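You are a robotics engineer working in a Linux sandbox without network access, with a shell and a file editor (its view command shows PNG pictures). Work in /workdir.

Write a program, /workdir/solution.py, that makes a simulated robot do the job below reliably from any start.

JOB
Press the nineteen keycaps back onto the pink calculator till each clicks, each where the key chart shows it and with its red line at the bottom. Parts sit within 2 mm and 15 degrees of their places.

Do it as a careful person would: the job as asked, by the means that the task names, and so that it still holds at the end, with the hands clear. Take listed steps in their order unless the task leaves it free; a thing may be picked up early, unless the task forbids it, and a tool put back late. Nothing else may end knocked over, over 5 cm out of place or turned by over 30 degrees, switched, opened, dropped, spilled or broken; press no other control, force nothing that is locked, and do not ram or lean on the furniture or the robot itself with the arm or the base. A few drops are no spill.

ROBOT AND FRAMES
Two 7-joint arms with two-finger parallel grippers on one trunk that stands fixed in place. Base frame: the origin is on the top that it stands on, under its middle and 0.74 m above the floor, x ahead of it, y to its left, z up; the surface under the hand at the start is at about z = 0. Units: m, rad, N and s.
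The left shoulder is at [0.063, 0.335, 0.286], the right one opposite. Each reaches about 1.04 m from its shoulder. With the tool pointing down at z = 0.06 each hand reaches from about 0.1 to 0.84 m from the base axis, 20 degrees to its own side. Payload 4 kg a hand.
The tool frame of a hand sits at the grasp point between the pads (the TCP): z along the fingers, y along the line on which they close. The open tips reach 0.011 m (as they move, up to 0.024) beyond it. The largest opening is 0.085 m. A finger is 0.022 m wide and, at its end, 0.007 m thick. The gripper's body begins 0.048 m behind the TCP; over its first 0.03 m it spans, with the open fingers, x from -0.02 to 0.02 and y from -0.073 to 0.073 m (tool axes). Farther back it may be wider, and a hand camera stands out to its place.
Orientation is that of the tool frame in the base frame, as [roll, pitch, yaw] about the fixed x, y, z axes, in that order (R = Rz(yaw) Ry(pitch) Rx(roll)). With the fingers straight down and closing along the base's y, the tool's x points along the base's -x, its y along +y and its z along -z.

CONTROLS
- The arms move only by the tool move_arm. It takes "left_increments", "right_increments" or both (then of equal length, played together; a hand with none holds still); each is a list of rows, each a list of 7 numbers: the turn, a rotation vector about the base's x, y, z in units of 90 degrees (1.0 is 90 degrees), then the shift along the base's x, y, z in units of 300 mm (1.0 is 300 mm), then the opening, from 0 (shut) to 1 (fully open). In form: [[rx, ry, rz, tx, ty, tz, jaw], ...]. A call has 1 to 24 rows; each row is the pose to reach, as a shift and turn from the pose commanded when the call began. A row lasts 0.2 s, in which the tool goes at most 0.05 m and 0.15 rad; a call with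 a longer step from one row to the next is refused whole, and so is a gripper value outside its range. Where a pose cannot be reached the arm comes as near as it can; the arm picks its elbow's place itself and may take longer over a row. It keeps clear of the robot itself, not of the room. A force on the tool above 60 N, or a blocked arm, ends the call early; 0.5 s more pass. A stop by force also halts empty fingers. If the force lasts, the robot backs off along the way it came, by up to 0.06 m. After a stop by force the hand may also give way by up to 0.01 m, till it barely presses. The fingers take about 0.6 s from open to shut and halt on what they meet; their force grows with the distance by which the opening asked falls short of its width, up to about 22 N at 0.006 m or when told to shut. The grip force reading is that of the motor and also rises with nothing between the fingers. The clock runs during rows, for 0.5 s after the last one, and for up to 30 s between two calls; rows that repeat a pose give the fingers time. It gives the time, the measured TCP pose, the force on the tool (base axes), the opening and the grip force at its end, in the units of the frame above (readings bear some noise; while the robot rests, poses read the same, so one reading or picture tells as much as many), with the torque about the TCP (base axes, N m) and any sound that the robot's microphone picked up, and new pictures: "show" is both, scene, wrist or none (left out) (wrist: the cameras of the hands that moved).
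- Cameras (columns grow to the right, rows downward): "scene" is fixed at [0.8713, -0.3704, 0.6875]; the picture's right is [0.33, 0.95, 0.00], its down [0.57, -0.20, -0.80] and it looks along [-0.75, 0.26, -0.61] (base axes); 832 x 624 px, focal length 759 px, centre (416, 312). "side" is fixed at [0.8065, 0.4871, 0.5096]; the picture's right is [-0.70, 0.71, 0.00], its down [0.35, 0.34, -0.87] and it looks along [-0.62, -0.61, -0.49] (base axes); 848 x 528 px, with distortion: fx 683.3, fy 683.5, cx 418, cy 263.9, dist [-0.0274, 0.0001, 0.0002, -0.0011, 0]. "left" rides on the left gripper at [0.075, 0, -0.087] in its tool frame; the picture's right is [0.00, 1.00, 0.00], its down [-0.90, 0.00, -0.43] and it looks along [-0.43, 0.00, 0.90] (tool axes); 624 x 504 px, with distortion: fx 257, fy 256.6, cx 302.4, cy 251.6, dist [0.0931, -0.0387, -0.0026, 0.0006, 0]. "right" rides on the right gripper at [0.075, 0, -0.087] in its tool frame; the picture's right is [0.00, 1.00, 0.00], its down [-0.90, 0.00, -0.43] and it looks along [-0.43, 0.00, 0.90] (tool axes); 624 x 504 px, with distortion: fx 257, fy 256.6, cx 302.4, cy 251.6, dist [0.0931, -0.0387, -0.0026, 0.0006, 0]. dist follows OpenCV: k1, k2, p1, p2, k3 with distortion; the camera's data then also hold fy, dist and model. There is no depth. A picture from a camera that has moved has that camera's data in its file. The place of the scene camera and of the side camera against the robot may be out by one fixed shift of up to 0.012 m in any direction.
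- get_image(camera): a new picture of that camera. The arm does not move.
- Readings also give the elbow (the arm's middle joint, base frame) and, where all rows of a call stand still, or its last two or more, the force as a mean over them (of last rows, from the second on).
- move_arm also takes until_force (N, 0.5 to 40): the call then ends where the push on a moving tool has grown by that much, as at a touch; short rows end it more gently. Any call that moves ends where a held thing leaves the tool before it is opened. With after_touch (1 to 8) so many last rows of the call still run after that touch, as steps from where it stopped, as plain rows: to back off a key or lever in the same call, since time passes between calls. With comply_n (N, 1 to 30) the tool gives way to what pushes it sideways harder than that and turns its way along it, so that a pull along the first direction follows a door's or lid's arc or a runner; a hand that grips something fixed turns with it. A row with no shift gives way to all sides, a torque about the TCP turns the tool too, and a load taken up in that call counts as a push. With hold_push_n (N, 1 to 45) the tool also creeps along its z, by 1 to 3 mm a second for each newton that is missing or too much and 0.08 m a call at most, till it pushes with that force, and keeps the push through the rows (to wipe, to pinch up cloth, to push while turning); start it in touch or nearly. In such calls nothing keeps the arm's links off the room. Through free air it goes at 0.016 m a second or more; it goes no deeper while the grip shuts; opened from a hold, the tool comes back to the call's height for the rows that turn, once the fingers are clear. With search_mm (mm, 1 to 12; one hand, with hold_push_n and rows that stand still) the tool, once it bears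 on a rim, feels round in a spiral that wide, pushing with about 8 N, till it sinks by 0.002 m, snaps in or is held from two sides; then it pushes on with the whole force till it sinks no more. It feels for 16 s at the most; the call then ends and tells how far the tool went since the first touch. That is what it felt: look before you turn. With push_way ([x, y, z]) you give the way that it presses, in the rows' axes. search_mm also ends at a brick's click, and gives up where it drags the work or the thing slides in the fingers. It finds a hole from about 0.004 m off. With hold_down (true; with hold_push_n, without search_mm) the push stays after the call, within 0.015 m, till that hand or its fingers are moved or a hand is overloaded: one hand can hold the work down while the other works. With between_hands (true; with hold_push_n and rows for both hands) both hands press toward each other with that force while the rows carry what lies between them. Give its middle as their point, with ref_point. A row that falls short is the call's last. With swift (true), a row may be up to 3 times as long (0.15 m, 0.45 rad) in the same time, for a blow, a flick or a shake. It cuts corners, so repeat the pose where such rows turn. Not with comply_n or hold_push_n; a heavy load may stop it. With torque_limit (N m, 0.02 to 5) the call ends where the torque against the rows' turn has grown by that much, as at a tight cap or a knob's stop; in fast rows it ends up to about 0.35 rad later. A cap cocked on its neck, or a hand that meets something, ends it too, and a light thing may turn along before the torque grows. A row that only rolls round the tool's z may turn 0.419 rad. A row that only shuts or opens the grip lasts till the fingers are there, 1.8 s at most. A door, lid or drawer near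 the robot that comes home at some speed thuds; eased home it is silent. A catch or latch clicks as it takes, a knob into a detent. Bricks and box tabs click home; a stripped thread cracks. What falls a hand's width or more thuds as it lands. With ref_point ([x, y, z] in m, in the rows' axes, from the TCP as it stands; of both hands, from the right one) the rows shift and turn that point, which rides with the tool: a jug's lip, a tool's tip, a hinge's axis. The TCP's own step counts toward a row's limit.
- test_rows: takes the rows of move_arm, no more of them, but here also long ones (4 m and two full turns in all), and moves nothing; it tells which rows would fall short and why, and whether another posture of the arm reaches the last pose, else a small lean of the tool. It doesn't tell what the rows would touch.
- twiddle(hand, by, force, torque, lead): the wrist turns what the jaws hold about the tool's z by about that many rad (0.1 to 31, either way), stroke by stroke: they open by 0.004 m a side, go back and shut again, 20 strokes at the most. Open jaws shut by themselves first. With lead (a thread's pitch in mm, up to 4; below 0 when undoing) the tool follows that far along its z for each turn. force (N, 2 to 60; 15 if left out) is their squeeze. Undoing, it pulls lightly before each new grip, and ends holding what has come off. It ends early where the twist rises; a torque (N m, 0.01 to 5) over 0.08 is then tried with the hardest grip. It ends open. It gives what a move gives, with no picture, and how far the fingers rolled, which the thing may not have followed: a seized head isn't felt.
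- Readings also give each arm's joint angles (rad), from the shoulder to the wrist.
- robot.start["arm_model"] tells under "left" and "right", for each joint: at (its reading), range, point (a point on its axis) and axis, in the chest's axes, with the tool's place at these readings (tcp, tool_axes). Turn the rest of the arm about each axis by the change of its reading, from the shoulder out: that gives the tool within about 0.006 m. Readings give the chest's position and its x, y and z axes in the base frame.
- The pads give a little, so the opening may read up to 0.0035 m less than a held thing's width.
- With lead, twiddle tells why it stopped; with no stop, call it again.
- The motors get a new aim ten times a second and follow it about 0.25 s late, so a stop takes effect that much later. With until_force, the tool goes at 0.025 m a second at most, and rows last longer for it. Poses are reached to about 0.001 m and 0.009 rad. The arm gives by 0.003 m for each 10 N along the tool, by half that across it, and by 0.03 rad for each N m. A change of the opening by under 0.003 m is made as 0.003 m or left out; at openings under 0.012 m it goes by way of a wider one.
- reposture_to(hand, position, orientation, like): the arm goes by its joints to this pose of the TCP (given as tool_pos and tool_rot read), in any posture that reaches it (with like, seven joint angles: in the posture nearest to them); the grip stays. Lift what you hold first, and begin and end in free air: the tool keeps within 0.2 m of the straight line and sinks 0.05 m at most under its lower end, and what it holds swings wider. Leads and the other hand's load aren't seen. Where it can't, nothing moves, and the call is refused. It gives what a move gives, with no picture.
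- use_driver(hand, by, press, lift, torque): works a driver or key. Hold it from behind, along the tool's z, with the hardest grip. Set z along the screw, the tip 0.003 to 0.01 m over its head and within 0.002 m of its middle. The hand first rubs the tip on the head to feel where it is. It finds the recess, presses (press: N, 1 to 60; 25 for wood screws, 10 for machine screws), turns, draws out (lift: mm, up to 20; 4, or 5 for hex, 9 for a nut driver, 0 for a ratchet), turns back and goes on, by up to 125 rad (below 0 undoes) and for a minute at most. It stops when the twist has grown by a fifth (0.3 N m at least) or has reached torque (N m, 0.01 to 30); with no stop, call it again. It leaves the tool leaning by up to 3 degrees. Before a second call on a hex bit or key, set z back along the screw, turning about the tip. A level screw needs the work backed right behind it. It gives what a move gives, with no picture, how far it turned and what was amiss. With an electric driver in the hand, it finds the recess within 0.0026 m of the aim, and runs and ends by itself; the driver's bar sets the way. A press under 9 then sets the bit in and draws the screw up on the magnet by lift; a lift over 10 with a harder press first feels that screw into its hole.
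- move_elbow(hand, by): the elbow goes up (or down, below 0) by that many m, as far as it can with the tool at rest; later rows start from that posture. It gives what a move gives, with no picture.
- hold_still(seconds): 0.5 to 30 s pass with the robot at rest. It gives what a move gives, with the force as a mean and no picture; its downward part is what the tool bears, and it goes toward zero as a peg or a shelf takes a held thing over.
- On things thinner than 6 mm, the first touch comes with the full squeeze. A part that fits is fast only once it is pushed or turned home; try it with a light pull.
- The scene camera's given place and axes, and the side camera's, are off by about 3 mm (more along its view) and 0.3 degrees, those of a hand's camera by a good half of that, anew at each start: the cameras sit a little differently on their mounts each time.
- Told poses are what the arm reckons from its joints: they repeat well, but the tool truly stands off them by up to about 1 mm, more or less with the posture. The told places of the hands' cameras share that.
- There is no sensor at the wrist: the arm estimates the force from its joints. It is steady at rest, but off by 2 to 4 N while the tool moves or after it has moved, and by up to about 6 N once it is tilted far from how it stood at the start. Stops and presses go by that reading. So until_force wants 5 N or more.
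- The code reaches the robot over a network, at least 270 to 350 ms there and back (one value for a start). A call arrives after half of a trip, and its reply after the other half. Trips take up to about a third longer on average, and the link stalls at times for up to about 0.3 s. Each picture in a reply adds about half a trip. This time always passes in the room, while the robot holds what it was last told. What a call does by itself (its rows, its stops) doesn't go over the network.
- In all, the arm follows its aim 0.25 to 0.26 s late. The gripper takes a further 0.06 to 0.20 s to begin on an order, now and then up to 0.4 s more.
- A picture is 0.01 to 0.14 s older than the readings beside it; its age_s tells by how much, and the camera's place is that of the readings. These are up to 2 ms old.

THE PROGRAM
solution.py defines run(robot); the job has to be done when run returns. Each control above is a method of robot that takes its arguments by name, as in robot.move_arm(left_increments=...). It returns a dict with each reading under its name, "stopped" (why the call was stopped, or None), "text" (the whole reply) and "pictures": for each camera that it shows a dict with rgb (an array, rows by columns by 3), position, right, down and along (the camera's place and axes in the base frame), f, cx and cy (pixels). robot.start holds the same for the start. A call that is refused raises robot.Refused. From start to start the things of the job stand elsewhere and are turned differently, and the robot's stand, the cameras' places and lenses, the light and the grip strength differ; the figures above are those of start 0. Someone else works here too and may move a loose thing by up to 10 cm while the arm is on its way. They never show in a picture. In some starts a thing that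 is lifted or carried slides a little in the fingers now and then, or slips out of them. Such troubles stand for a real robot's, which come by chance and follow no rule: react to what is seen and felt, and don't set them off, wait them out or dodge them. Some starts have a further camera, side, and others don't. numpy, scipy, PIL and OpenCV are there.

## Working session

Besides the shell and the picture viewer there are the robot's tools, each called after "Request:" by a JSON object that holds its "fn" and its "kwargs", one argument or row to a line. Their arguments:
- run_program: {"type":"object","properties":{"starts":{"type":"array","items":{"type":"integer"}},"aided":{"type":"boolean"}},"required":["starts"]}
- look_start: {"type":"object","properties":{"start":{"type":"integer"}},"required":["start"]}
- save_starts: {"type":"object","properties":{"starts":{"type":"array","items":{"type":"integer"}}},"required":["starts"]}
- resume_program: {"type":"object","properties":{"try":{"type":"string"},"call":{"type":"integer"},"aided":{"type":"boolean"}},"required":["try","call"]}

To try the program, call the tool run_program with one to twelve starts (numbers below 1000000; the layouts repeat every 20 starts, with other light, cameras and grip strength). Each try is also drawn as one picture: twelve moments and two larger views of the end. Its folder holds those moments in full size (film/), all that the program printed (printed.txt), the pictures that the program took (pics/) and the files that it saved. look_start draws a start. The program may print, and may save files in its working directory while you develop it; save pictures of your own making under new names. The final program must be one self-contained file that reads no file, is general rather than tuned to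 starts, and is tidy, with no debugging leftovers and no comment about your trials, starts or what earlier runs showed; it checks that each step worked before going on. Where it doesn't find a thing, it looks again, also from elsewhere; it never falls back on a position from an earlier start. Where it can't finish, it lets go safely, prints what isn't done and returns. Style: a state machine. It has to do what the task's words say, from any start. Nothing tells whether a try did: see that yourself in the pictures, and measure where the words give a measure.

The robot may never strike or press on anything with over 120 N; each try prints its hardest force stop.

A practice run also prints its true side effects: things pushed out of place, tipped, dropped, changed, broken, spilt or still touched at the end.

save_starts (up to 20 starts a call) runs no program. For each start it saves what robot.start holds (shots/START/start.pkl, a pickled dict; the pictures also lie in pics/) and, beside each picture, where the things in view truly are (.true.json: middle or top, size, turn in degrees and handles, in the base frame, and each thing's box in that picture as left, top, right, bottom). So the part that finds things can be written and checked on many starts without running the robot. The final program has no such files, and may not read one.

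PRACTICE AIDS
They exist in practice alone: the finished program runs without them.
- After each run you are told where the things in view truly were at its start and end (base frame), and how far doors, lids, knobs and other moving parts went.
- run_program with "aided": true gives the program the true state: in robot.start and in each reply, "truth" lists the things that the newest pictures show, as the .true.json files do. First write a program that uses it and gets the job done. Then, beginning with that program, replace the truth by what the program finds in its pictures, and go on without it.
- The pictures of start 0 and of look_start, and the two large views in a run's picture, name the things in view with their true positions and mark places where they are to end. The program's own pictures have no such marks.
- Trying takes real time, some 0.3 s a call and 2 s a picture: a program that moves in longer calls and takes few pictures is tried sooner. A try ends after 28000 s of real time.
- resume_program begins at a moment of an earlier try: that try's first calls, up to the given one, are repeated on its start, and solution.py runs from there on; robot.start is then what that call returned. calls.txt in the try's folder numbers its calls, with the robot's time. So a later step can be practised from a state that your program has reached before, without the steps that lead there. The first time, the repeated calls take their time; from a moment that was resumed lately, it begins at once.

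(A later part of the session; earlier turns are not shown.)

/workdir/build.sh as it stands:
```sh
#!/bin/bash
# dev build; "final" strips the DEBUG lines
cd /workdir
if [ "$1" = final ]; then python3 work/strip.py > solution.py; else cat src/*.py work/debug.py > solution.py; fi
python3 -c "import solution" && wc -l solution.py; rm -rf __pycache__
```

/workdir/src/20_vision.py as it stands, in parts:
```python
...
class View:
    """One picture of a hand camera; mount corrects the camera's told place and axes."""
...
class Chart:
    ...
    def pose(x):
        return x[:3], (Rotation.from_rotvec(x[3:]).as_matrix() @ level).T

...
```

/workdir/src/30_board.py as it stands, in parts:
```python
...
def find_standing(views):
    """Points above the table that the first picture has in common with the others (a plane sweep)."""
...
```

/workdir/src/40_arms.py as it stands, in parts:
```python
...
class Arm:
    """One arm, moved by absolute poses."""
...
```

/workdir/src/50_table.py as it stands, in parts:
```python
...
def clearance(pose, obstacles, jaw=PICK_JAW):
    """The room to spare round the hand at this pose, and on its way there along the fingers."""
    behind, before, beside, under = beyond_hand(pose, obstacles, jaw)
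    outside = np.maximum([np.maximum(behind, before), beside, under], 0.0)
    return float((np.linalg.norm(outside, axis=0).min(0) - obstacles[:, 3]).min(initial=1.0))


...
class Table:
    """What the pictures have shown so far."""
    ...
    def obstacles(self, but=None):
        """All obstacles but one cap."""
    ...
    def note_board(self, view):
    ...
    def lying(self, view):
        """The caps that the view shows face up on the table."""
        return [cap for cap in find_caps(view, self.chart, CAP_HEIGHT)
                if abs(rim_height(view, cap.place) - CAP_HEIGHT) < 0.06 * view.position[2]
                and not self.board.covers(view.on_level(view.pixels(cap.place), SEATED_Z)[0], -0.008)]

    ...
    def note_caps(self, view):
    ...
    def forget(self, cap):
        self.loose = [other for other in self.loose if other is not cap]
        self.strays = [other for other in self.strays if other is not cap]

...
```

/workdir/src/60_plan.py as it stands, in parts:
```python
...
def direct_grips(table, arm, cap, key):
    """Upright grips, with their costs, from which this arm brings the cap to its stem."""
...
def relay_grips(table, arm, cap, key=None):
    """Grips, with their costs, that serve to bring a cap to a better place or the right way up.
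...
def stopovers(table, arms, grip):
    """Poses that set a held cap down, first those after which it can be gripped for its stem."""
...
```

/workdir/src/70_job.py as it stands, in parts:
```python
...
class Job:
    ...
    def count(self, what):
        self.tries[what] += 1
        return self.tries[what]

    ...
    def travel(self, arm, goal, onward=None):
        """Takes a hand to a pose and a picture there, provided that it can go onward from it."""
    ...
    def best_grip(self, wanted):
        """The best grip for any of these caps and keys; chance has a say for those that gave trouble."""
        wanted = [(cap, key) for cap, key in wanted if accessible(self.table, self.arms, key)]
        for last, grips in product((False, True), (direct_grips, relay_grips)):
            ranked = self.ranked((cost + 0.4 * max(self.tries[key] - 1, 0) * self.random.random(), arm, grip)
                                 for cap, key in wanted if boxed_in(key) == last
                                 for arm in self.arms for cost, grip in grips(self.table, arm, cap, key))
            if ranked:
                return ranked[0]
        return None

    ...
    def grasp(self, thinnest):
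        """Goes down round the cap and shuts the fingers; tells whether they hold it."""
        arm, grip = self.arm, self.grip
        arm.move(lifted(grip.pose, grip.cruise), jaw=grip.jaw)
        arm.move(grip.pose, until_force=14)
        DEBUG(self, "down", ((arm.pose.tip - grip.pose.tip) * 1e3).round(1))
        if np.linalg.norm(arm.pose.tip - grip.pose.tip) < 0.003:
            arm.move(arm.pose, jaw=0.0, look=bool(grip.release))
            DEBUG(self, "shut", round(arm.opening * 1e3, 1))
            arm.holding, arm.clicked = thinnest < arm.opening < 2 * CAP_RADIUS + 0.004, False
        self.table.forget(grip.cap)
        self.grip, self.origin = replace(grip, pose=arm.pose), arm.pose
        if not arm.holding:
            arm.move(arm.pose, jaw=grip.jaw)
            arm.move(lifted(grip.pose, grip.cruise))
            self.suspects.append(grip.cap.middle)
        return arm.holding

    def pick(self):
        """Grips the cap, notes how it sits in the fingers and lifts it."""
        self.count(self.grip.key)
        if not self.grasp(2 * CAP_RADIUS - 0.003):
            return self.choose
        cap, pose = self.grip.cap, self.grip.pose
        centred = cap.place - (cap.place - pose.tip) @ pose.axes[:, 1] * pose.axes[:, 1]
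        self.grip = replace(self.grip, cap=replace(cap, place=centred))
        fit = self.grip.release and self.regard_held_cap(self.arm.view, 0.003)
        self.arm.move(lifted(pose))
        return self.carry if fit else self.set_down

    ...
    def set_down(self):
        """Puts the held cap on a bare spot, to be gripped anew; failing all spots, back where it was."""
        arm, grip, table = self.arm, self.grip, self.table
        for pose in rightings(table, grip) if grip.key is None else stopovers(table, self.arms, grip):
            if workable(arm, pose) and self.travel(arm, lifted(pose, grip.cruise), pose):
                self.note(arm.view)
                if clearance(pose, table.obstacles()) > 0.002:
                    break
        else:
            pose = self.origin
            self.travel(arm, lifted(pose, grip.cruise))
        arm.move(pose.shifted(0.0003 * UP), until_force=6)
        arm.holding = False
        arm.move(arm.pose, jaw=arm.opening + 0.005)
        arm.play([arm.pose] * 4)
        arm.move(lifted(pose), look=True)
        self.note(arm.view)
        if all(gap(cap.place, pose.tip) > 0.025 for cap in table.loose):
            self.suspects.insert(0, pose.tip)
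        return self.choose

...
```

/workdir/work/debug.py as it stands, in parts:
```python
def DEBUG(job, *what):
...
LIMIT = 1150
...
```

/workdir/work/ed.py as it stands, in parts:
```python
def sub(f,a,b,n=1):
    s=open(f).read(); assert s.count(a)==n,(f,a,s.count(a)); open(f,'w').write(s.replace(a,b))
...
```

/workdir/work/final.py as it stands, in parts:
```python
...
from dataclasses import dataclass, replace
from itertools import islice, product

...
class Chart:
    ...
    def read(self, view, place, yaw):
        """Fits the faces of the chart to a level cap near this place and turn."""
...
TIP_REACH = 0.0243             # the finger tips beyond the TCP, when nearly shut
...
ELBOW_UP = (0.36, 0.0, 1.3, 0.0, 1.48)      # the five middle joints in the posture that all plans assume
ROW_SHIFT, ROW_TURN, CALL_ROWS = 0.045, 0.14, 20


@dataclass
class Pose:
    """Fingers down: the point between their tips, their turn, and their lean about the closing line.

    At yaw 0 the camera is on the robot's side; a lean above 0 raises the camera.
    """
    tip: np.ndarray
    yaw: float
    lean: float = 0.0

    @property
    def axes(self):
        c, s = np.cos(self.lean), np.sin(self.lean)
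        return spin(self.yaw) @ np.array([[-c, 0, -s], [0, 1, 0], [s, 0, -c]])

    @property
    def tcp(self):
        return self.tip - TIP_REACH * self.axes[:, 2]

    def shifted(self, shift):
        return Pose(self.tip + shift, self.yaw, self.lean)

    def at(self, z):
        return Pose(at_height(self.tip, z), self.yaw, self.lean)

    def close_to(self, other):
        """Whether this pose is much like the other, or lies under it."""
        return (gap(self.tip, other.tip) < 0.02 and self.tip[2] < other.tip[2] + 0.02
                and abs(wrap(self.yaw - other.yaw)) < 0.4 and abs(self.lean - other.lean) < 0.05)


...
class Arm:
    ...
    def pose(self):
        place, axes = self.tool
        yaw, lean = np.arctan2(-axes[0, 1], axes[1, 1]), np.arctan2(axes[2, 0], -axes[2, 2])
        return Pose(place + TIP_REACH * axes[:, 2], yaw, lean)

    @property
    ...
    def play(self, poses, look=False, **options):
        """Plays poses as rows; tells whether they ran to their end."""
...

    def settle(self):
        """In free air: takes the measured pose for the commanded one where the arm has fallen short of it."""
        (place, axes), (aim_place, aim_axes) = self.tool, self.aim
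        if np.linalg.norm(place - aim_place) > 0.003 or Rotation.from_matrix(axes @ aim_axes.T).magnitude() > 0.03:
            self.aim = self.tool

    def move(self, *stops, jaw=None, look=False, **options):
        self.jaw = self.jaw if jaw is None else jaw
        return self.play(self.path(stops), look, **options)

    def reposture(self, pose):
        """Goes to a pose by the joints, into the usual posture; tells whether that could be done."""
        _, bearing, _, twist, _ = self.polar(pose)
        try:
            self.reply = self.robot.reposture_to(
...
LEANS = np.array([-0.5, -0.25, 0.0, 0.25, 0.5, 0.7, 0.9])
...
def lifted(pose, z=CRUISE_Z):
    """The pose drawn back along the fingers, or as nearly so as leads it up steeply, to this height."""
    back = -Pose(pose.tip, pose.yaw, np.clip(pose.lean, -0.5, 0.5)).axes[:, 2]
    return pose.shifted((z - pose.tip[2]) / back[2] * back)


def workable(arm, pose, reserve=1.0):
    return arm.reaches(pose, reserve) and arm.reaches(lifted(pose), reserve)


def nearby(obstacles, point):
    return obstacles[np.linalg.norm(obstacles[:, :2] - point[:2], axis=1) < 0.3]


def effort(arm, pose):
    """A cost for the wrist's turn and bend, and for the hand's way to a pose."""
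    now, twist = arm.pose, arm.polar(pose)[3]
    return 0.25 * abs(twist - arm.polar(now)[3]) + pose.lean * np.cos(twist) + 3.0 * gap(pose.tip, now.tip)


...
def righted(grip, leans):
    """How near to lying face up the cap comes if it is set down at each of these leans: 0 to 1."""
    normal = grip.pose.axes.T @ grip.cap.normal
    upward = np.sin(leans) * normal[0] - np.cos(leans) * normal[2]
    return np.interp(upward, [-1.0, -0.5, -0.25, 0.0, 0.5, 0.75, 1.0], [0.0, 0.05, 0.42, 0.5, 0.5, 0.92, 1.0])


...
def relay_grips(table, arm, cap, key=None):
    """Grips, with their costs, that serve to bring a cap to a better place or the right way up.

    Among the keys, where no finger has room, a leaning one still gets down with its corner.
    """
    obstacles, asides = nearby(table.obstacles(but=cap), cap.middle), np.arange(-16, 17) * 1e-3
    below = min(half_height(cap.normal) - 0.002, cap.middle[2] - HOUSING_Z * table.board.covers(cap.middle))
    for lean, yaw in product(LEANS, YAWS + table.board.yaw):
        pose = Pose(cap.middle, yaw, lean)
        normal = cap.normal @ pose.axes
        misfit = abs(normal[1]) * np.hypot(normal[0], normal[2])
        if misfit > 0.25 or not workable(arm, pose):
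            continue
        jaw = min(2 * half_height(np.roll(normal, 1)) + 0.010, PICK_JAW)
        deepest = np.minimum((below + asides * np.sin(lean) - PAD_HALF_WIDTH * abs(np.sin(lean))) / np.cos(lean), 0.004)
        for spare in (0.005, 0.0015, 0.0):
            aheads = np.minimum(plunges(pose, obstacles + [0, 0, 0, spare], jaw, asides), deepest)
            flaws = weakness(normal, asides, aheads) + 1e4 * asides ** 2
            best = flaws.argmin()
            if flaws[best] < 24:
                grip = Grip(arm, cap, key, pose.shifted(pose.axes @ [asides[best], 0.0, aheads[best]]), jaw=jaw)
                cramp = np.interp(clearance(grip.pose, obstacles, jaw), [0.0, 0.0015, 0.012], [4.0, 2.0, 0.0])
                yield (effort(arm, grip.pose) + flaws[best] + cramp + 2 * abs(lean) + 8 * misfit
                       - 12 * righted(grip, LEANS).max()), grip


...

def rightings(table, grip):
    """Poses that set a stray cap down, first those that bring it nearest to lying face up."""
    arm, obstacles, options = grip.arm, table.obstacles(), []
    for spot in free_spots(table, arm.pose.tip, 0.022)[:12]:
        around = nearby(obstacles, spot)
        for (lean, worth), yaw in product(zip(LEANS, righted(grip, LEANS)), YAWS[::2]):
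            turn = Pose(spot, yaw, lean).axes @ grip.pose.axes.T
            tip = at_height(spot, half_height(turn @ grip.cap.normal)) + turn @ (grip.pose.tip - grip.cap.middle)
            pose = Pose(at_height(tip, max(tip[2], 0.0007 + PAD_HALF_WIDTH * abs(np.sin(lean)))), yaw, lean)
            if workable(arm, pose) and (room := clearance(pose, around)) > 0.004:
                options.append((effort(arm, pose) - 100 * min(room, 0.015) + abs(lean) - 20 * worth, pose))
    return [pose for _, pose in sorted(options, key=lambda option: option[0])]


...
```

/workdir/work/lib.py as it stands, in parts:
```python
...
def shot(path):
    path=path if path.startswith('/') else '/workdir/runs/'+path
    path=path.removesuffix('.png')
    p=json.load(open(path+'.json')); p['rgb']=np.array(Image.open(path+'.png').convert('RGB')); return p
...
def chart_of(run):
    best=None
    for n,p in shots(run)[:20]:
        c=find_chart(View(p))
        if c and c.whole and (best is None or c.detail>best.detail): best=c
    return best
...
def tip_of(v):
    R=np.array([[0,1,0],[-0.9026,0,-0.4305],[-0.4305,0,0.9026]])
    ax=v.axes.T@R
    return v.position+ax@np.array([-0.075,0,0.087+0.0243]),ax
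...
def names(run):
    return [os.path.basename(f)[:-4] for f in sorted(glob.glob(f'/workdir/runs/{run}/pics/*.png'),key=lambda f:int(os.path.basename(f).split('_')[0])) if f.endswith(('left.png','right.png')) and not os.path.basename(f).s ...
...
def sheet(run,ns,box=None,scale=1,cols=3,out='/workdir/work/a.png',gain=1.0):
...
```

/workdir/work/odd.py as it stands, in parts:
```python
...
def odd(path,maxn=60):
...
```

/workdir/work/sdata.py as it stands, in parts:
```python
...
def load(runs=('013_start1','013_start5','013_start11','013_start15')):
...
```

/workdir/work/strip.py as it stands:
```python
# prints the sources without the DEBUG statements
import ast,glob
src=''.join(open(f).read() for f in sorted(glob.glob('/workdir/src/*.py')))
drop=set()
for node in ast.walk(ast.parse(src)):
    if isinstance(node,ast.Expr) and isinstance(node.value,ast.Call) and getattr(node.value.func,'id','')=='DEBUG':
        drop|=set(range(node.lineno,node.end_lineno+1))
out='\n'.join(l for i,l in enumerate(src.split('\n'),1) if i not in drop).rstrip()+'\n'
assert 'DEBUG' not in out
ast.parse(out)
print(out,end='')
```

```bash
cd /workdir/work; cat > t60.py <<'EOF'
from lib import *
run=sys.argv[1]; a,b=int(sys.argv[2]),int(sys.argv[3])
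ns=names(run); print(len(ns))
for i,n in enumerate(ns,1):
    if a<=i<=b:
        p=json.load(open(f'/workdir/runs/{run}/pics/{n}.json')); p['rgb']=np.zeros((2,2,3))
        tip,ax=tip_of(View(p))
        print(i,n[:-3],(tip*1e3).round(1).tolist(),round(np.arctan2(-ax[0,1],ax[1,1]),2),round(np.arctan2(ax[2,0],-ax[2,2]),2),end=' | ' if i%2 else '\n')
EOF
python3 t60.py 030_start75 108 170
```

```text
535
108 377_ri [220.1, -73.4, 48.6] 2.77 -0.0
109 383_ri [341.6, 105.3, 48.7] -2.1 -0.0 | 110 386_ri [341.0, 105.3, 3.5] -2.1 -0.0
111 389_ri [273.7, -70.2, 47.9] -2.65 -0.0 | 112 392_ri [274.6, -70.2, 25.9] -2.64 -0.0
113 394_ri [273.8, -70.5, 48.5] -2.64 -0.0 | 114 400_ri [372.9, 171.6, 48.2] -2.62 -0.0
115 403_ri [373.5, 171.3, 7.7] -2.62 -0.0 | 116 406_ri [247.3, 36.1, 48.3] 3.12 -0.0
117 408_ri [247.2, 36.0, 31.5] 3.13 -0.0 | 118 410_ri [247.2, 36.3, 48.9] 3.13 -0.0
119 417_ri [249.9, 343.2, 48.6] -2.35 0.25 | 120 423_ri [271.6, 93.9, 48.3] -2.35 0.25
121 427_ri [271.2, 93.9, 47.9] -2.35 0.25 | 122 429_ri [276.4, 100.0, 48.1] -3.14 -0.0
123 432_ri [275.8, 100.0, 4.1] -3.14 0.0 | 124 435_ri [267.5, -20.8, 48.5] -2.76 -0.0
125 438_ri [273.7, -18.3, 26.8] -2.77 -0.0 | 126 440_ri [273.9, -17.9, 48.4] -2.77 -0.0
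127 446_ri [356.3, -275.1, 47.9] 1.84 0.7 | 128 452_ri [351.7, -224.6, 48.0] 1.84 0.7
129 456_ri [353.1, -225.2, 48.5] 1.84 0.7 | 130 463_l [314.0, -4.3, 79.8] 0.26 0.0
131 465_l [247.1, 34.8, 80.2] 1.83 0.0 | 132 467_l [208.0, -32.3, 80.1] -2.88 -0.0
133 470_l [356.4, -241.5, 47.8] -0.52 0.0 | 134 473_l [357.7, -241.7, 7.7] -0.52 0.0
135 479_l [366.3, -200.4, 76.1] 0.26 0.0 | 136 482_l [335.5, -183.4, 76.9] 1.83 0.0
137 484_l [317.5, -214.0, 77.0] -2.88 -0.0 | 138 486_l [276.3, -33.4, 76.6] -2.88 -0.0
139 488_l [295.0, -3.0, 76.4] 1.83 0.01 | 140 490_l [325.0, -20.8, 76.4] 0.26 0.0
141 492_l [324.7, -306.1, 76.6] 2.62 -0.0 | 142 494_l [298.3, -261.9, 76.0] 1.05 0.0
143 498_l [273.4, -304.8, 76.3] -2.1 0.0 | 144 500_l [313.2, -270.1, 49.4] -2.36 0.0
145 503_l [314.1, -269.5, 10.3] -2.36 0.0 | 146 507_l [296.6, -287.6, 76.2] -2.36 0.0
147 509_l [296.7, -252.6, 76.0] 2.35 0.0 | 148 511_l [337.9, -263.5, 76.7] 0.26 0.01
149 513_l [297.5, -76.6, 76.0] 0.26 0.01 | 150 515_l [266.9, -58.4, 76.4] 1.83 0.0
151 517_l [249.9, -89.0, 76.6] -2.88 0.0 | 152 520_l [347.3, -175.2, 49.3] 2.61 0.0
153 523_l [347.7, -175.5, 10.2] 2.61 0.0 | 154 527_l [325.6, -162.4, 76.2] 2.61 0.0
155 529_l [334.4, -197.0, 76.0] -2.1 0.0 | 156 532_l [360.1, -154.1, 76.3] 1.04 0.0
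157 534_l [226.1, 75.4, 76.3] 1.04 0.0 | 158 536_l [235.6, 41.1, 76.2] -0.53 -0.0
159 540_l [191.8, 66.1, 76.5] 2.61 0.0 | 160 542_l [203.8, 36.5, 75.8] 2.61 -0.0
161 544_l [212.8, 2.1, 76.5] -2.1 0.0 | 162 547_l [238.1, 45.7, 76.2] 1.04 0.0
163 549_l [230.1, 91.3, 49.4] 1.05 0.0 | 164 552_l [230.6, 91.8, 10.3] 1.05 0.0
165 556_l [243.4, 113.7, 76.1] 1.04 0.0 | 166 558_l [208.7, 104.3, 76.6] 2.61 -0.0
167 560_l [217.7, 70.0, 76.7] -2.1 0.0 | 168 562_l [233.6, -81.8, 75.9] -2.36 0.0
169 565_l [233.8, -47.0, 76.2] 2.35 -0.0 | 170 567_l [268.5, -46.9, 76.7] 0.78 0.0
```

```bash
cd /workdir/work; python3 t60.py 030_start72 88 150
```

```text
212
88 311_ri [224.4, 189.4, 48.4] 2.35 0.0
89 314_ri [224.3, 189.3, 3.9] 2.35 0.0 | 90 317_ri [247.7, -6.8, 49.0] 1.98 0.01
91 320_ri [247.8, -6.4, 26.6] 1.99 0.01 | 92 322_ri [248.2, -6.5, 49.0] 1.99 0.01
93 328_ri [352.0, -270.3, 48.8] 1.54 0.9 | 94 335_ri [320.5, 98.7, 48.4] 2.06 0.9
95 352_ri [352.4, -270.7, 48.2] 1.55 0.9 | 96 356_ri [352.7, -270.8, 49.2] 1.54 0.9
97 358_ri [352.6, -270.9, 48.8] 1.54 0.9 | 98 365_ri [321.1, 98.9, 48.6] 2.06 0.9
99 371_ri [352.6, -272.1, 48.5] 1.54 0.9 | 100 375_ri [352.5, -271.7, 48.5] 1.54 0.9
101 377_ri [352.5, -271.6, 48.7] 1.54 0.9 | 102 384_ri [320.8, 99.0, 48.5] 2.07 0.9
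103 390_ri [352.5, -271.4, 48.5] 1.55 0.9 | 104 394_ri [352.4, -271.2, 48.9] 1.54 0.9
105 396_ri [352.2, -271.5, 48.6] 1.54 0.9 | 106 403_ri [320.9, 99.4, 48.2] 2.07 0.9
107 405_ri [352.7, -271.8, 48.6] 1.54 0.9 | 108 409_ri [352.9, -271.4, 48.7] 1.54 0.9
109 411_ri [352.8, -271.5, 48.5] 1.54 0.9 | 110 418_ri [320.5, 99.1, 48.6] 2.06 0.9
111 420_ri [352.4, -272.6, 47.7] 1.54 0.9 | 112 424_ri [352.5, -272.1, 48.5] 1.54 0.9
113 426_ri [351.9, -267.0, 48.4] 1.55 0.9 | 114 433_ri [320.0, 100.6, 48.7] 2.07 0.91
115 436_ri [352.4, -270.7, 48.4] 1.55 0.9 | 116 440_ri [352.7, -270.8, 48.9] 1.55 0.9
117 442_ri [352.7, -270.1, 48.6] 1.55 0.9 | 118 449_ri [318.6, 104.0, 48.1] 2.08 0.9
119 452_ri [354.2, -264.9, 48.4] 1.56 0.9 | 120 457_ri [354.3, -264.9, 48.7] 1.56 0.9
121 459_ri [354.0, -270.2, 48.5] 1.55 0.9 | 122 465_ri [321.6, 98.2, 47.7] 2.07 0.91
123 467_ri [354.1, -270.4, 48.4] 1.55 0.91 | 124 471_ri [354.8, -270.2, 48.8] 1.55 0.91
125 474_ri [354.2, -270.0, 48.6] 1.54 0.9 | 126 480_ri [321.3, 97.4, 48.0] 2.06 0.9
127 482_ri [353.7, -269.5, 48.5] 1.54 0.9 | 128 486_ri [353.7, -270.5, 48.7] 1.54 0.9
129 488_ri [354.1, -267.0, 48.5] 1.55 0.9 | 130 495_ri [321.8, 98.0, 48.3] 2.07 0.9
131 497_ri [353.3, -269.9, 48.0] 1.55 0.9 | 132 501_ri [353.4, -270.2, 48.2] 1.55 0.9
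133 503_ri [353.4, -270.1, 48.3] 1.55 0.9 | 134 509_ri [321.4, 97.8, 48.3] 2.07 0.9
135 511_ri [353.6, -270.9, 48.3] 1.55 0.9 | 136 516_ri [354.1, -269.8, 48.7] 1.55 0.9
137 518_ri [354.1, -270.0, 48.5] 1.55 0.9 | 138 524_ri [321.1, 98.1, 48.3] 2.07 0.9
139 526_ri [353.4, -270.0, 48.6] 1.55 0.9 | 140 530_ri [353.3, -270.0, 48.6] 1.55 0.9
141 532_ri [218.0, 87.5, 49.0] 2.35 -0.0 | 142 536_ri [219.0, 87.5, 8.0] 2.35 -0.0
143 539_ri [274.8, -7.3, 48.5] 2.48 -0.0 | 144 541_ri [275.3, -7.2, 31.9] 2.49 -0.0
145 543_ri [274.7, -7.5, 48.7] 2.49 -0.0 | 146 549_ri [385.0, -222.1, 48.8] -1.05 -0.0
147 552_ri [385.7, -221.3, 8.5] -1.05 -0.0 | 148 555_ri [237.9, 2.1, 48.9] 0.43 0.0
149 557_ri [219.9, -5.4, 32.7] 0.43 0.0 | 150 559_ri [220.2, -5.9, 48.5] 0.43 -0.0
```

```bash
cd /workdir; grep -n "key 14" runs/031_start72/debug.txt | cut -c1-150 | head -30
```

```text
274: 489.7 l approach | #98 [215.6 -30.6  47.8] tw4.16 q7 -0.75 ln0.00 op0.0 key 14 R 5 15   
275: 497.1 l pick | #99 [ 341.6 -286.3   47.7] tw1.35 q7 1.49 ln-0.25 op30.0 key 14 R 5 15   
276: 501.6 l down [ 0.2  0.3 -0.5] | #99 [ 352.  -284.5    7.6] tw1.33 q7 1.48 ln-0.25 op30.0 key 14 R 5 15   
277: 503.2 l shut 19.9 | #99 [ 351.9 -284.7    8.1] tw1.33 q7 1.48 ln-0.25 op19.9 key 14 R 5 15   
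278: 504.3 l set_down | #99 [ 341.8 -286.4   47. ] tw1.35 q7 1.50 ln-0.24 op19.9 key 14 R 4 15   
279: 514.9 l choose | #101 [ 298.2 -154.1   48.2] tw1.32 q7 1.32 ln-0.25 op24.4 key 14 R 5 15   
280: 514.9 l approach | #101 [ 298.2 -154.1   48.2] tw1.32 q7 1.32 ln-0.25 op24.4 key 14 S 5 15   
281: 517.8 l pick | #102 [ 307.1 -152.4   48.3] tw1.63 q7 1.32 ln0.00 op30.5 key 14 S 5 15   
282: 522.5 l down [-0.5 -0.  -0.2] | #102 [ 307.  -151.8    7.3] tw1.63 q7 1.31 ln0.00 op30.5 key 14 S 5 15   
283: 523.8 l shut 19.6 | #103 [ 307.1 -151.9    7.4] tw1.63 q7 1.31 ln0.00 op19.6 key 14 S 5 15   
284: 523.8 l held 14 0.99 [ 0.4 -0. ] 0.3 | #103 [ 307.1 -151.9    7.4] tw1.63 q7 1.31 ln0.00 op19.6 key 14 S 4 15   
285: 525.1 l carry | #103 [ 307.2 -151.6   48.2] tw1.63 q7 1.32 ln0.00 op19.6 key 14 S 4 15   
286: 525.1 l fit True True 1.7 | #103 [ 307.2 -151.6   48.2] tw1.63 q7 1.32 ln0.00 op19.6 key 14 S 4 15   
287: 532.6 l line_up | #104 [239.1 -87.1  47.8] tw5.27 q7 -1.58 ln-0.00 op19.6 key 14 S 4 15   
288: 532.6 l held 14 0.97 [-0.9 -0.4] 0.4 | #104 [239.1 -87.1  47.8] tw5.27 q7 -1.58 ln-0.00 op19.6 key 14 S 4 15   
289: 532.6 l set_down | #104 [239.1 -87.1  47.8] tw5.27 q7 -1.58 ln-0.00 op19.6 key 14 S 4 15   
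290: 548.1 l choose | #106 [ 228.  -160.    48.2] tw1.77 q7 1.17 ln0.00 op24.9 key 14 S 5 15   
291: 548.1 l approach | #106 [ 228.  -160.    48.2] tw1.77 q7 1.17 ln0.00 op24.9 key 14 S 5 15   
292: 550.8 l pick | #107 [ 227.5 -159.8   48.1] tw1.52 q7 1.37 ln0.00 op29.7 key 14 S 5 15   
293: 555.9 l down [-0.1 -0.2  0.2] | #107 [ 227.5 -159.7    7.7] tw2.04 q7 0.93 ln0.00 op29.7 key 14 S 5 15   
294: 557.2 l shut 19.9 | #108 [ 227.5 -159.6    7.7] tw2.04 q7 0.93 ln0.00 op19.9 key 14 S 5 15   
295: 557.2 l held 14 0.98 [0.1 0. ] 0.5 | #108 [ 227.5 -159.6    7.7] tw2.04 q7 0.93 ln0.00 op19.9 key 14 S 4 15   
296: 558.5 l carry | #108 [ 227.8 -158.8   47.8] tw2.04 q7 0.96 ln0.00 op19.9 key 14 S 4 15   
297: 558.5 l fit True True 2.0 | #108 [ 227.8 -158.8   47.8] tw2.04 q7 0.96 ln0.00 op19.9 key 14 S 4 15   
298: 566.2 l line_up | #109 [238.6 -86.7  48.3] tw5.53 q7 -1.79 ln-0.00 op19.9 key 14 S 4 15   
299: 566.2 l held 14 0.96 [-0.1 -0.7] 0.4 | #109 [238.6 -86.7  48.3] tw5.53 q7 -1.79 ln-0.00 op19.9 key 14 S 4 15   
300: 566.2 l lower | #109 [238.6 -86.7  48.3] tw5.53 q7 -1.79 ln-0.00 op19.9 key 14 S 4 15   
301: 569.6 l held 14 0.95 [-0.2  0.2] 0.2 | #110 [238.6 -85.6  31.9] tw5.52 q7 -1.76 ln0.00 op19.9 key 14 S 4 15   
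302: 569.6 l miss 0.4 | #110 [238.6 -85.6  31.9] tw5.52 q7 -1.76 ln0.00 op19.9 key 14 S 4 15   
303: 572.6 l check_seat | #111 [238.8 -85.4  48.1] tw5.52 q7 -1.78 ln0.00 op26.3 key 14 S 4 15   
```

```bash
cd /workdir/work; cat > t61.py <<'EOF'
from lib import *
run='030_start72'
sheet(run,[93,94,96,97],cols=2)
ns=names(run); V=lambda i:View(shot(f'{run}/pics/{ns[i-1]}'))
st=pickle.load(open('/workdir/shots/12/start.pkl','rb'))
class R: start=st
arms=[Arm(R,n) for n in('right','left')]
t=Table(arms)
t.standing=np.vstack([find_standing([V(i),V(i+1),V(i+2)]) for i in(1,4,7)])
t.chart=chart_of(run)
for i in range(10,94):
    v=V(i)
    if i<16 or i%6==0 or i>90:
        s=t.note_board(v)
        if t.board: t.note_caps(v)
for i in (1,3,4,6,7,9): t.note_caps(V(i))
t.loose=[c for c in t.loose if c.key in(6,8,14,16,18)]
t.mounted=set(range(20))-{6,8,14,16,18}
print([(c.key,(c.place*1e3).round()) for c in t.loose], len(t.spots))
print('lying in 94',[(c.key,(c.place*1e3).round(),round(c.fit,2)) for c in t.lying(V(94))])
pickle.dump((t.standing,t.board,t.spots,t.loose),open('t61.pkl','wb'))
cap=[c for c in t.loose if c.key==14][0]
for a in arms:
    g=sorted(relay_grips(t,a,cap,14),key=lambda x:x[0])
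    print(a.name,len(g),len(list(direct_grips(t,a,cap,14))),[(round(c,1),round(x.pose.yaw,2),x.pose.lean) for c,x in g[:8]])
    if g and a.name=='right':
        t.forget(cap)
        print([((p.tip*1e3).round().tolist(),round(p.yaw,2),round(1e3*clearance(p,t.obstacles()),1)) for p in stopovers(t,arms,g[0][1])])
        t.loose.append(cap)
s=t.standing; s=s[np.linalg.norm(s[:,:2]-cap.place[:2],axis=1)<0.15]
import matplotlib; matplotlib.use('Agg'); import matplotlib.pyplot as plt
plt.figure(figsize=(7,6)); plt.scatter(s[:,0],s[:,1],c=s[:,2],s=6); plt.colorbar(); plt.plot(*cap.place[:2],'r*'); plt.axis('equal'); plt.savefig('b.png')
EOF
python3 t61.py
```

```text
[(6, array([217.,  87.,  11.])), (8, array([ 229., -217.,   11.])), (16, array([ 387., -223.,   11.])), (18, array([ 216., -252.,   11.])), (14, array([ 352., -283.,   11.]))] 19
lying in 94 []
right 19 0 [(np.float64(-5.7), np.float64(1.55), np.float64(0.9)), (np.float64(-5.6), np.float64(1.55), np.float64(0.9)), (np.float64(-5.5), np.float64(1.55), np.float64(0.9)), (np.float64(-3.9), np.float64(1.55), np.float64(0.7)), (np.float64(-3.3), np.float64(1.55), np.float64(0.7)), (np.float64(-2.8), np.float64(1.81), np.float64(0.9)), (np.float64(-2.2), np.float64(1.81), np.float64(0.9)), (np.float64(1.1), np.float64(1.81), np.float64(0.7))]
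[([333.0, -208.0, 11.0], np.float64(2.07), 4.5), ([221.0, -155.0, 11.0], np.float64(-1.07), 5.5), ([332.0, 79.0, 11.0], np.float64(2.07), -15.0), ([263.0, 112.0, 11.0], np.float64(-0.02), 9.1), ([396.0, 120.0, 11.0], np.float64(2.59), -15.0), ([332.0, 148.0, 11.0], np.float64(-0.55), 11.7), ([274.0, 159.0, 11.0], np.float64(-0.02), 46.8), ([200.0, 150.0, 11.0], np.float64(-0.02), 15.1), ([217.0, 193.0, 11.0], np.float64(-0.02), 55.4), ([235.0, 241.0, 11.0], np.float64(-0.55), 64.5), ([309.0, 284.0, 11.0], np.float64(-0.55), 29.6)]
left 13 0 [(np.float64(-8.4), np.float64(0.24), np.float64(-0.25)), (np.float64(-8.4), np.float64(0.24), np.float64(-0.25)), (np.float64(-6.1), np.float64(-0.02), np.float64(0.0)), (np.float64(-2.7), np.float64(-0.02), np.float64(-0.25)), (np.float64(-2.2), np.float64(-0.02), np.float64(-0.25)), (np.float64(0.6), np.float64(0.24), np.float64(-0.25)), (np.float64(1.9), np.float64(1.55), np.float64(0.5)), (np.float64(2.7), np.float64(-1.6), np.float64(-0.5))]Traceback (most recent call last):
  File "/workdir/work/t61.py", line 31, in <module>
    import matplotlib; matplotlib.use('Agg'); import matplotlib.pyplot as plt
    ^^^^^^^^^^^^^^^^^
ModuleNotFoundError: No module named 'matplotlib'
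```

```bash
cd /workdir/work; cat > fix2.py <<'EOF'
from ed import *
s=open(A).read()
a,b=s.index('    def settle(self):'),s.index('    def move(self')
s=s[:a]+'''    def settle(self):
        """In free air: corrects the commanded pose, which is known only roughly after a stop, by the measured one."""
        (place, axes), (aim_place, aim_axes) = self.tool, self.aim
        shift, turn = place - aim_place, Rotation.from_matrix(axes @ aim_axes.T).as_rotvec()
        if np.abs(shift).max() > 0.001 or np.abs(turn).max() > 0.015: DEBUG(None, "settle", (shift * 1e3).round(1), turn.round(3))
        shift, turn = shift - shift.clip(-PLAY_SHIFT, PLAY_SHIFT), turn - turn.clip(-PLAY_TURN, PLAY_TURN)
        self.aim = aim_place + shift, Rotation.from_rotvec(turn).as_matrix() @ aim_axes

    def stay(self, jaw, rows=1, look=False):
        """Sets the fingers, with the hand left where it is."""
        self.jaw = jaw
        return self.play([Pose.of(*self.aim)] * rows, look)

'''+s[b:]
s=s.replace('''        if np.abs(shift).max() > 0.001 or np.abs(turn).max() > 0.015: DEBUG(None, "settle", (shift * 1e3).round(1), turn.round(3))
''','''        DEBUG(None, "settle", (shift * 1e3).round(1), turn.round(3))
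''')
open(A,'w').write(s)
sub(A,'''ROW_SHIFT, ROW_TURN, CALL_ROWS = 0.045, 0.14, 20
''','''ROW_SHIFT, ROW_TURN, CALL_ROWS = 0.045, 0.14, 20
PLAY_SHIFT, PLAY_TURN = 0.0005, 0.008       # how near a hand usually comes to the commanded pose
''')
sub(A,'''        place, axes = self.tool
        yaw, lean = np.arctan2(-axes[0, 1], axes[1, 1]), np.arctan2(axes[2, 0], -axes[2, 2])
        return Pose(place + TIP_REACH * axes[:, 2], yaw, lean)
''','''        return Pose.of(*self.tool)
''')
sub(A,'''    lean: float = 0.0

''','''    lean: float = 0.0

    @staticmethod
    def of(tcp, axes):
        yaw, lean = np.arctan2(-axes[0, 1], axes[1, 1]), np.arctan2(axes[2, 0], -axes[2, 2])
        return Pose(tcp + TIP_REACH * axes[:, 2], yaw, lean)

''')
sub(J,'arm.move(arm.pose, jaw=0.0, look=bool(grip.release))','arm.stay(0.0, look=bool(grip.release))')
sub(J,'arm.move(arm.pose, jaw=grip.jaw)','arm.stay(grip.jaw)')
sub(J,'''        arm.move(arm.pose, jaw=arm.opening + 0.005)
        arm.play([arm.pose] * 4)
''','''        arm.stay(arm.opening + 0.005)
        arm.stay(arm.jaw, rows=4)
''')
sub(H,'from itertools import islice, product','from itertools import chain, islice, product')
sub(J,'''        for pose in rightings(table, grip) if grip.key is None else stopovers(table, self.arms, grip):
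''','''        if grip.key is None:
            poses = rightings(table, grip, 0.0)
        else:
            poses = chain(stopovers(table, self.arms, grip), islice(rightings(table, grip, 0.93), 30))
        for pose in poses:
''')
sub(J,'if clearance(pose, table.obstacles()) > 0.002:','if clearance(pose, nearby(table.obstacles(), pose.tip)) > 0.002:')
sub(J,'''            self.travel(arm, lifted(pose, grip.cruise))
''','''            self.travel(arm, lifted(pose, grip.cruise))
            arm.barred.append(pose)
''')
sub(P,'''def rightings(table, grip):
    """Poses that set a stray cap down, first those that bring it nearest to lying face up."""''','''def rightings(table, grip, least):
    """Poses that set a cap down at any lean, first those that bring it nearest to lying face up."""''')
sub(P,'if workable(arm, pose) and (room := clearance(pose, around)) > 0.004:','if worth >= least and workable(arm, pose) and (room := clearance(pose, around)) > 0.004:')
sub(P,'    return [pose for _, pose in sorted(options, key=lambda option: option[0])]','    yield from (pose for _, pose in sorted(options, key=lambda option: option[0]))')
sub(P,'''                yield (effort(arm, grip.pose) + flaws[best] + cramp + 2 * abs(lean) + 8 * misfit
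                       - 12 * righted(grip, LEANS).max()), grip''','''                yield (effort(arm, grip.pose) + flaws[best] + cramp + (2 if key is None else 4) * abs(lean)
                       + 8 * misfit - 12 * righted(grip, LEANS).max()), grip''')
sub(J,'''        """The best grip for any of these caps and keys; chance has a say for those that gave trouble."""
''','''        """The best grip for any of these caps and keys; those that gave trouble get another hand or another grip."""
        def trouble(arm, key):
            return max(self.tries[key, arm] - 1, 0) + 0.4 * max(self.tries[key] - 1, 0) * self.random.random()

''')
sub(J,'''(cost + 0.4 * max(self.tries[key] - 1, 0) * self.random.random(), arm, grip)''','''(cost + trouble(arm, key), arm, grip)''')
sub(J,'''        self.count(self.grip.key)
        if not self.grasp''','''        self.tries.update([self.grip.key, (self.grip.key, self.arm)])
        if not self.grasp''')
EOF
PYTHONPATH=. python3 fix2.py; cd ..; python3 work/strip.py > work/final.py; python3 work/lint.py; awk 'length>120{print FNR": "$0}' work/final.py; cat work/odd.py; grep -n "arm.pose\b" src/70_job.py | grep -E "move|play" | cut -c1-140
```

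```text
unused top run
unused local find_standing cost
undefined set()
import sys,re,glob
# prints non-routine lines of debug.txt
NEXT={'get_ready':['survey'],'survey':['read_chart'],'read_chart':['find_keyboard'],'find_keyboard':['choose'],'calibrate':['choose'],'choose':['approach','calibrate','inspect'],'approach':['pick'],'pick':['carry'],'carry':['line_up'],'line_up':['lower'],'lower':['check_seat'],'check_seat':['press'],'press':['choose']}
def odd(path,maxn=60):
    prev=None;out=[];last=None
    for l in open(path):
        if ' - test' in l or ' barred ' in l: continue
        l=l.rstrip(); w=l.split(); tag=w[2]
        show=False
        if w[3]=='|':
            if prev and tag not in NEXT.get(prev,[]): show=True; l=l.replace(tag,prev+'>'+tag,1)
            if prev in('search',) or tag=='search': show=prev=='choose' and last!='search'; 
            if prev=='set_down' and tag=='choose': show=False
            if tag!='choose': last=tag
            prev=tag
        elif tag=='held' and 'None' in l: show=True
        elif tag=='rests':
            T=eval(l.split('rests')[1].split('|')[0]); show=not T or T[0][0]<0.88 or T[0][1]>1.0 or abs(T[0][2])>6
        elif tag=='held':
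            m=re.match(r'.*held (\S+) (\S+) \[\s*(\S+)\s+(\S+)\s*\] (\S+)',l); f,x,y,a=map(float,m.groups()[1:])
            show=f<0.85 or max(abs(x),abs(y))>1.25 or abs(a)>5
        elif tag=='miss':
            m=re.findall(r'-?\d+\.\d*',l.split('|')[0].split('miss')[1]); show=not m or max(abs(float(x)) for x in m)>0.89
        elif tag=='down':
            m=re.findall(r'-?\d+\.\d*',l.split('|')[0].split('down')[1]); show=max(abs(float(x)) for x in m)>1.2 or 'stopped' in l
        elif tag=='shut': show=not 19<float(w[3])<21
        elif tag=='fit': show='False' in l or float(w[5])<=0
        elif tag=='press': show='0.005 True' not in l
        elif tag=='mount': show='mount 3 [' not in l
        elif tag=='final':
            T=eval(l.split('final')[1].split('|')[0]); l=f"{w[0]} final n={len(T)} wrong={[t for t in T if t[0]!=t[1]]} maxoff={max(t[2] for t in T)} maxturn={max(abs(t[3]) for t in T)}"; show=True
        else: show=True
        if show or 'SHORT' in l: out.append(re.sub(r' +',' ',re.sub(r'q7 \S+ |ln-?0.0[01] ','',l))[:170])
    print('==',path.split('/')[-2],len(out))
    print('\n'.join(out[:maxn]))
n=int(sys.argv[2]) if len(sys.argv)>2 else 40
for p in sorted(glob.glob(f'/workdir/runs/{sys.argv[1]}*/debug.txt')): odd(p,n)
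59:            arm.move(arm.pose.at(0.3))
342:            arm.move(arm.pose.at(height), goal.at(height), goal.at(CRUISE_Z - 0.010))
343:            arrived = arm.move(goal, look=True) and arm.pose.tip[2] < goal.tip[2] + 0.0012
356:        arm.move(arm.pose.at(CRUISE_Z))
430:        arm.move(arm.pose.at(max(place[2], 0.075)))
498:        arm.move(arm.pose.at(CRUISE_Z))
```

```bash
cd /workdir; python3 - <<'EOF'
s=open('work/odd.py').read()
s=s.replace("        elif tag=='shut':","""        elif tag=='settle':
            m=re.findall(r'-?\\d+\\.\\d*',l.split('|')[0].split('settle')[1]); show=max(abs(float(x)) for x in m[:3])>1.3
        elif tag=='reposture': show=float(w[0])>20
        elif tag=='shut':""").replace("max(abs(float(x)) for x in m)>0.89","max(abs(float(x)) for x in m)>1.15").replace("if prev=='set_down' and tag=='choose': show=False","if prev=='set_down' and tag=='choose' or (prev,tag)==('pick','set_down') and ' R ' in l: show=False")
open('work/odd.py','w').write(s)
EOF
sed -i 's/^LIMIT = .*/LIMIT = 1800/' work/debug.py; ./build.sh
```

```text
1926 solution.py
```

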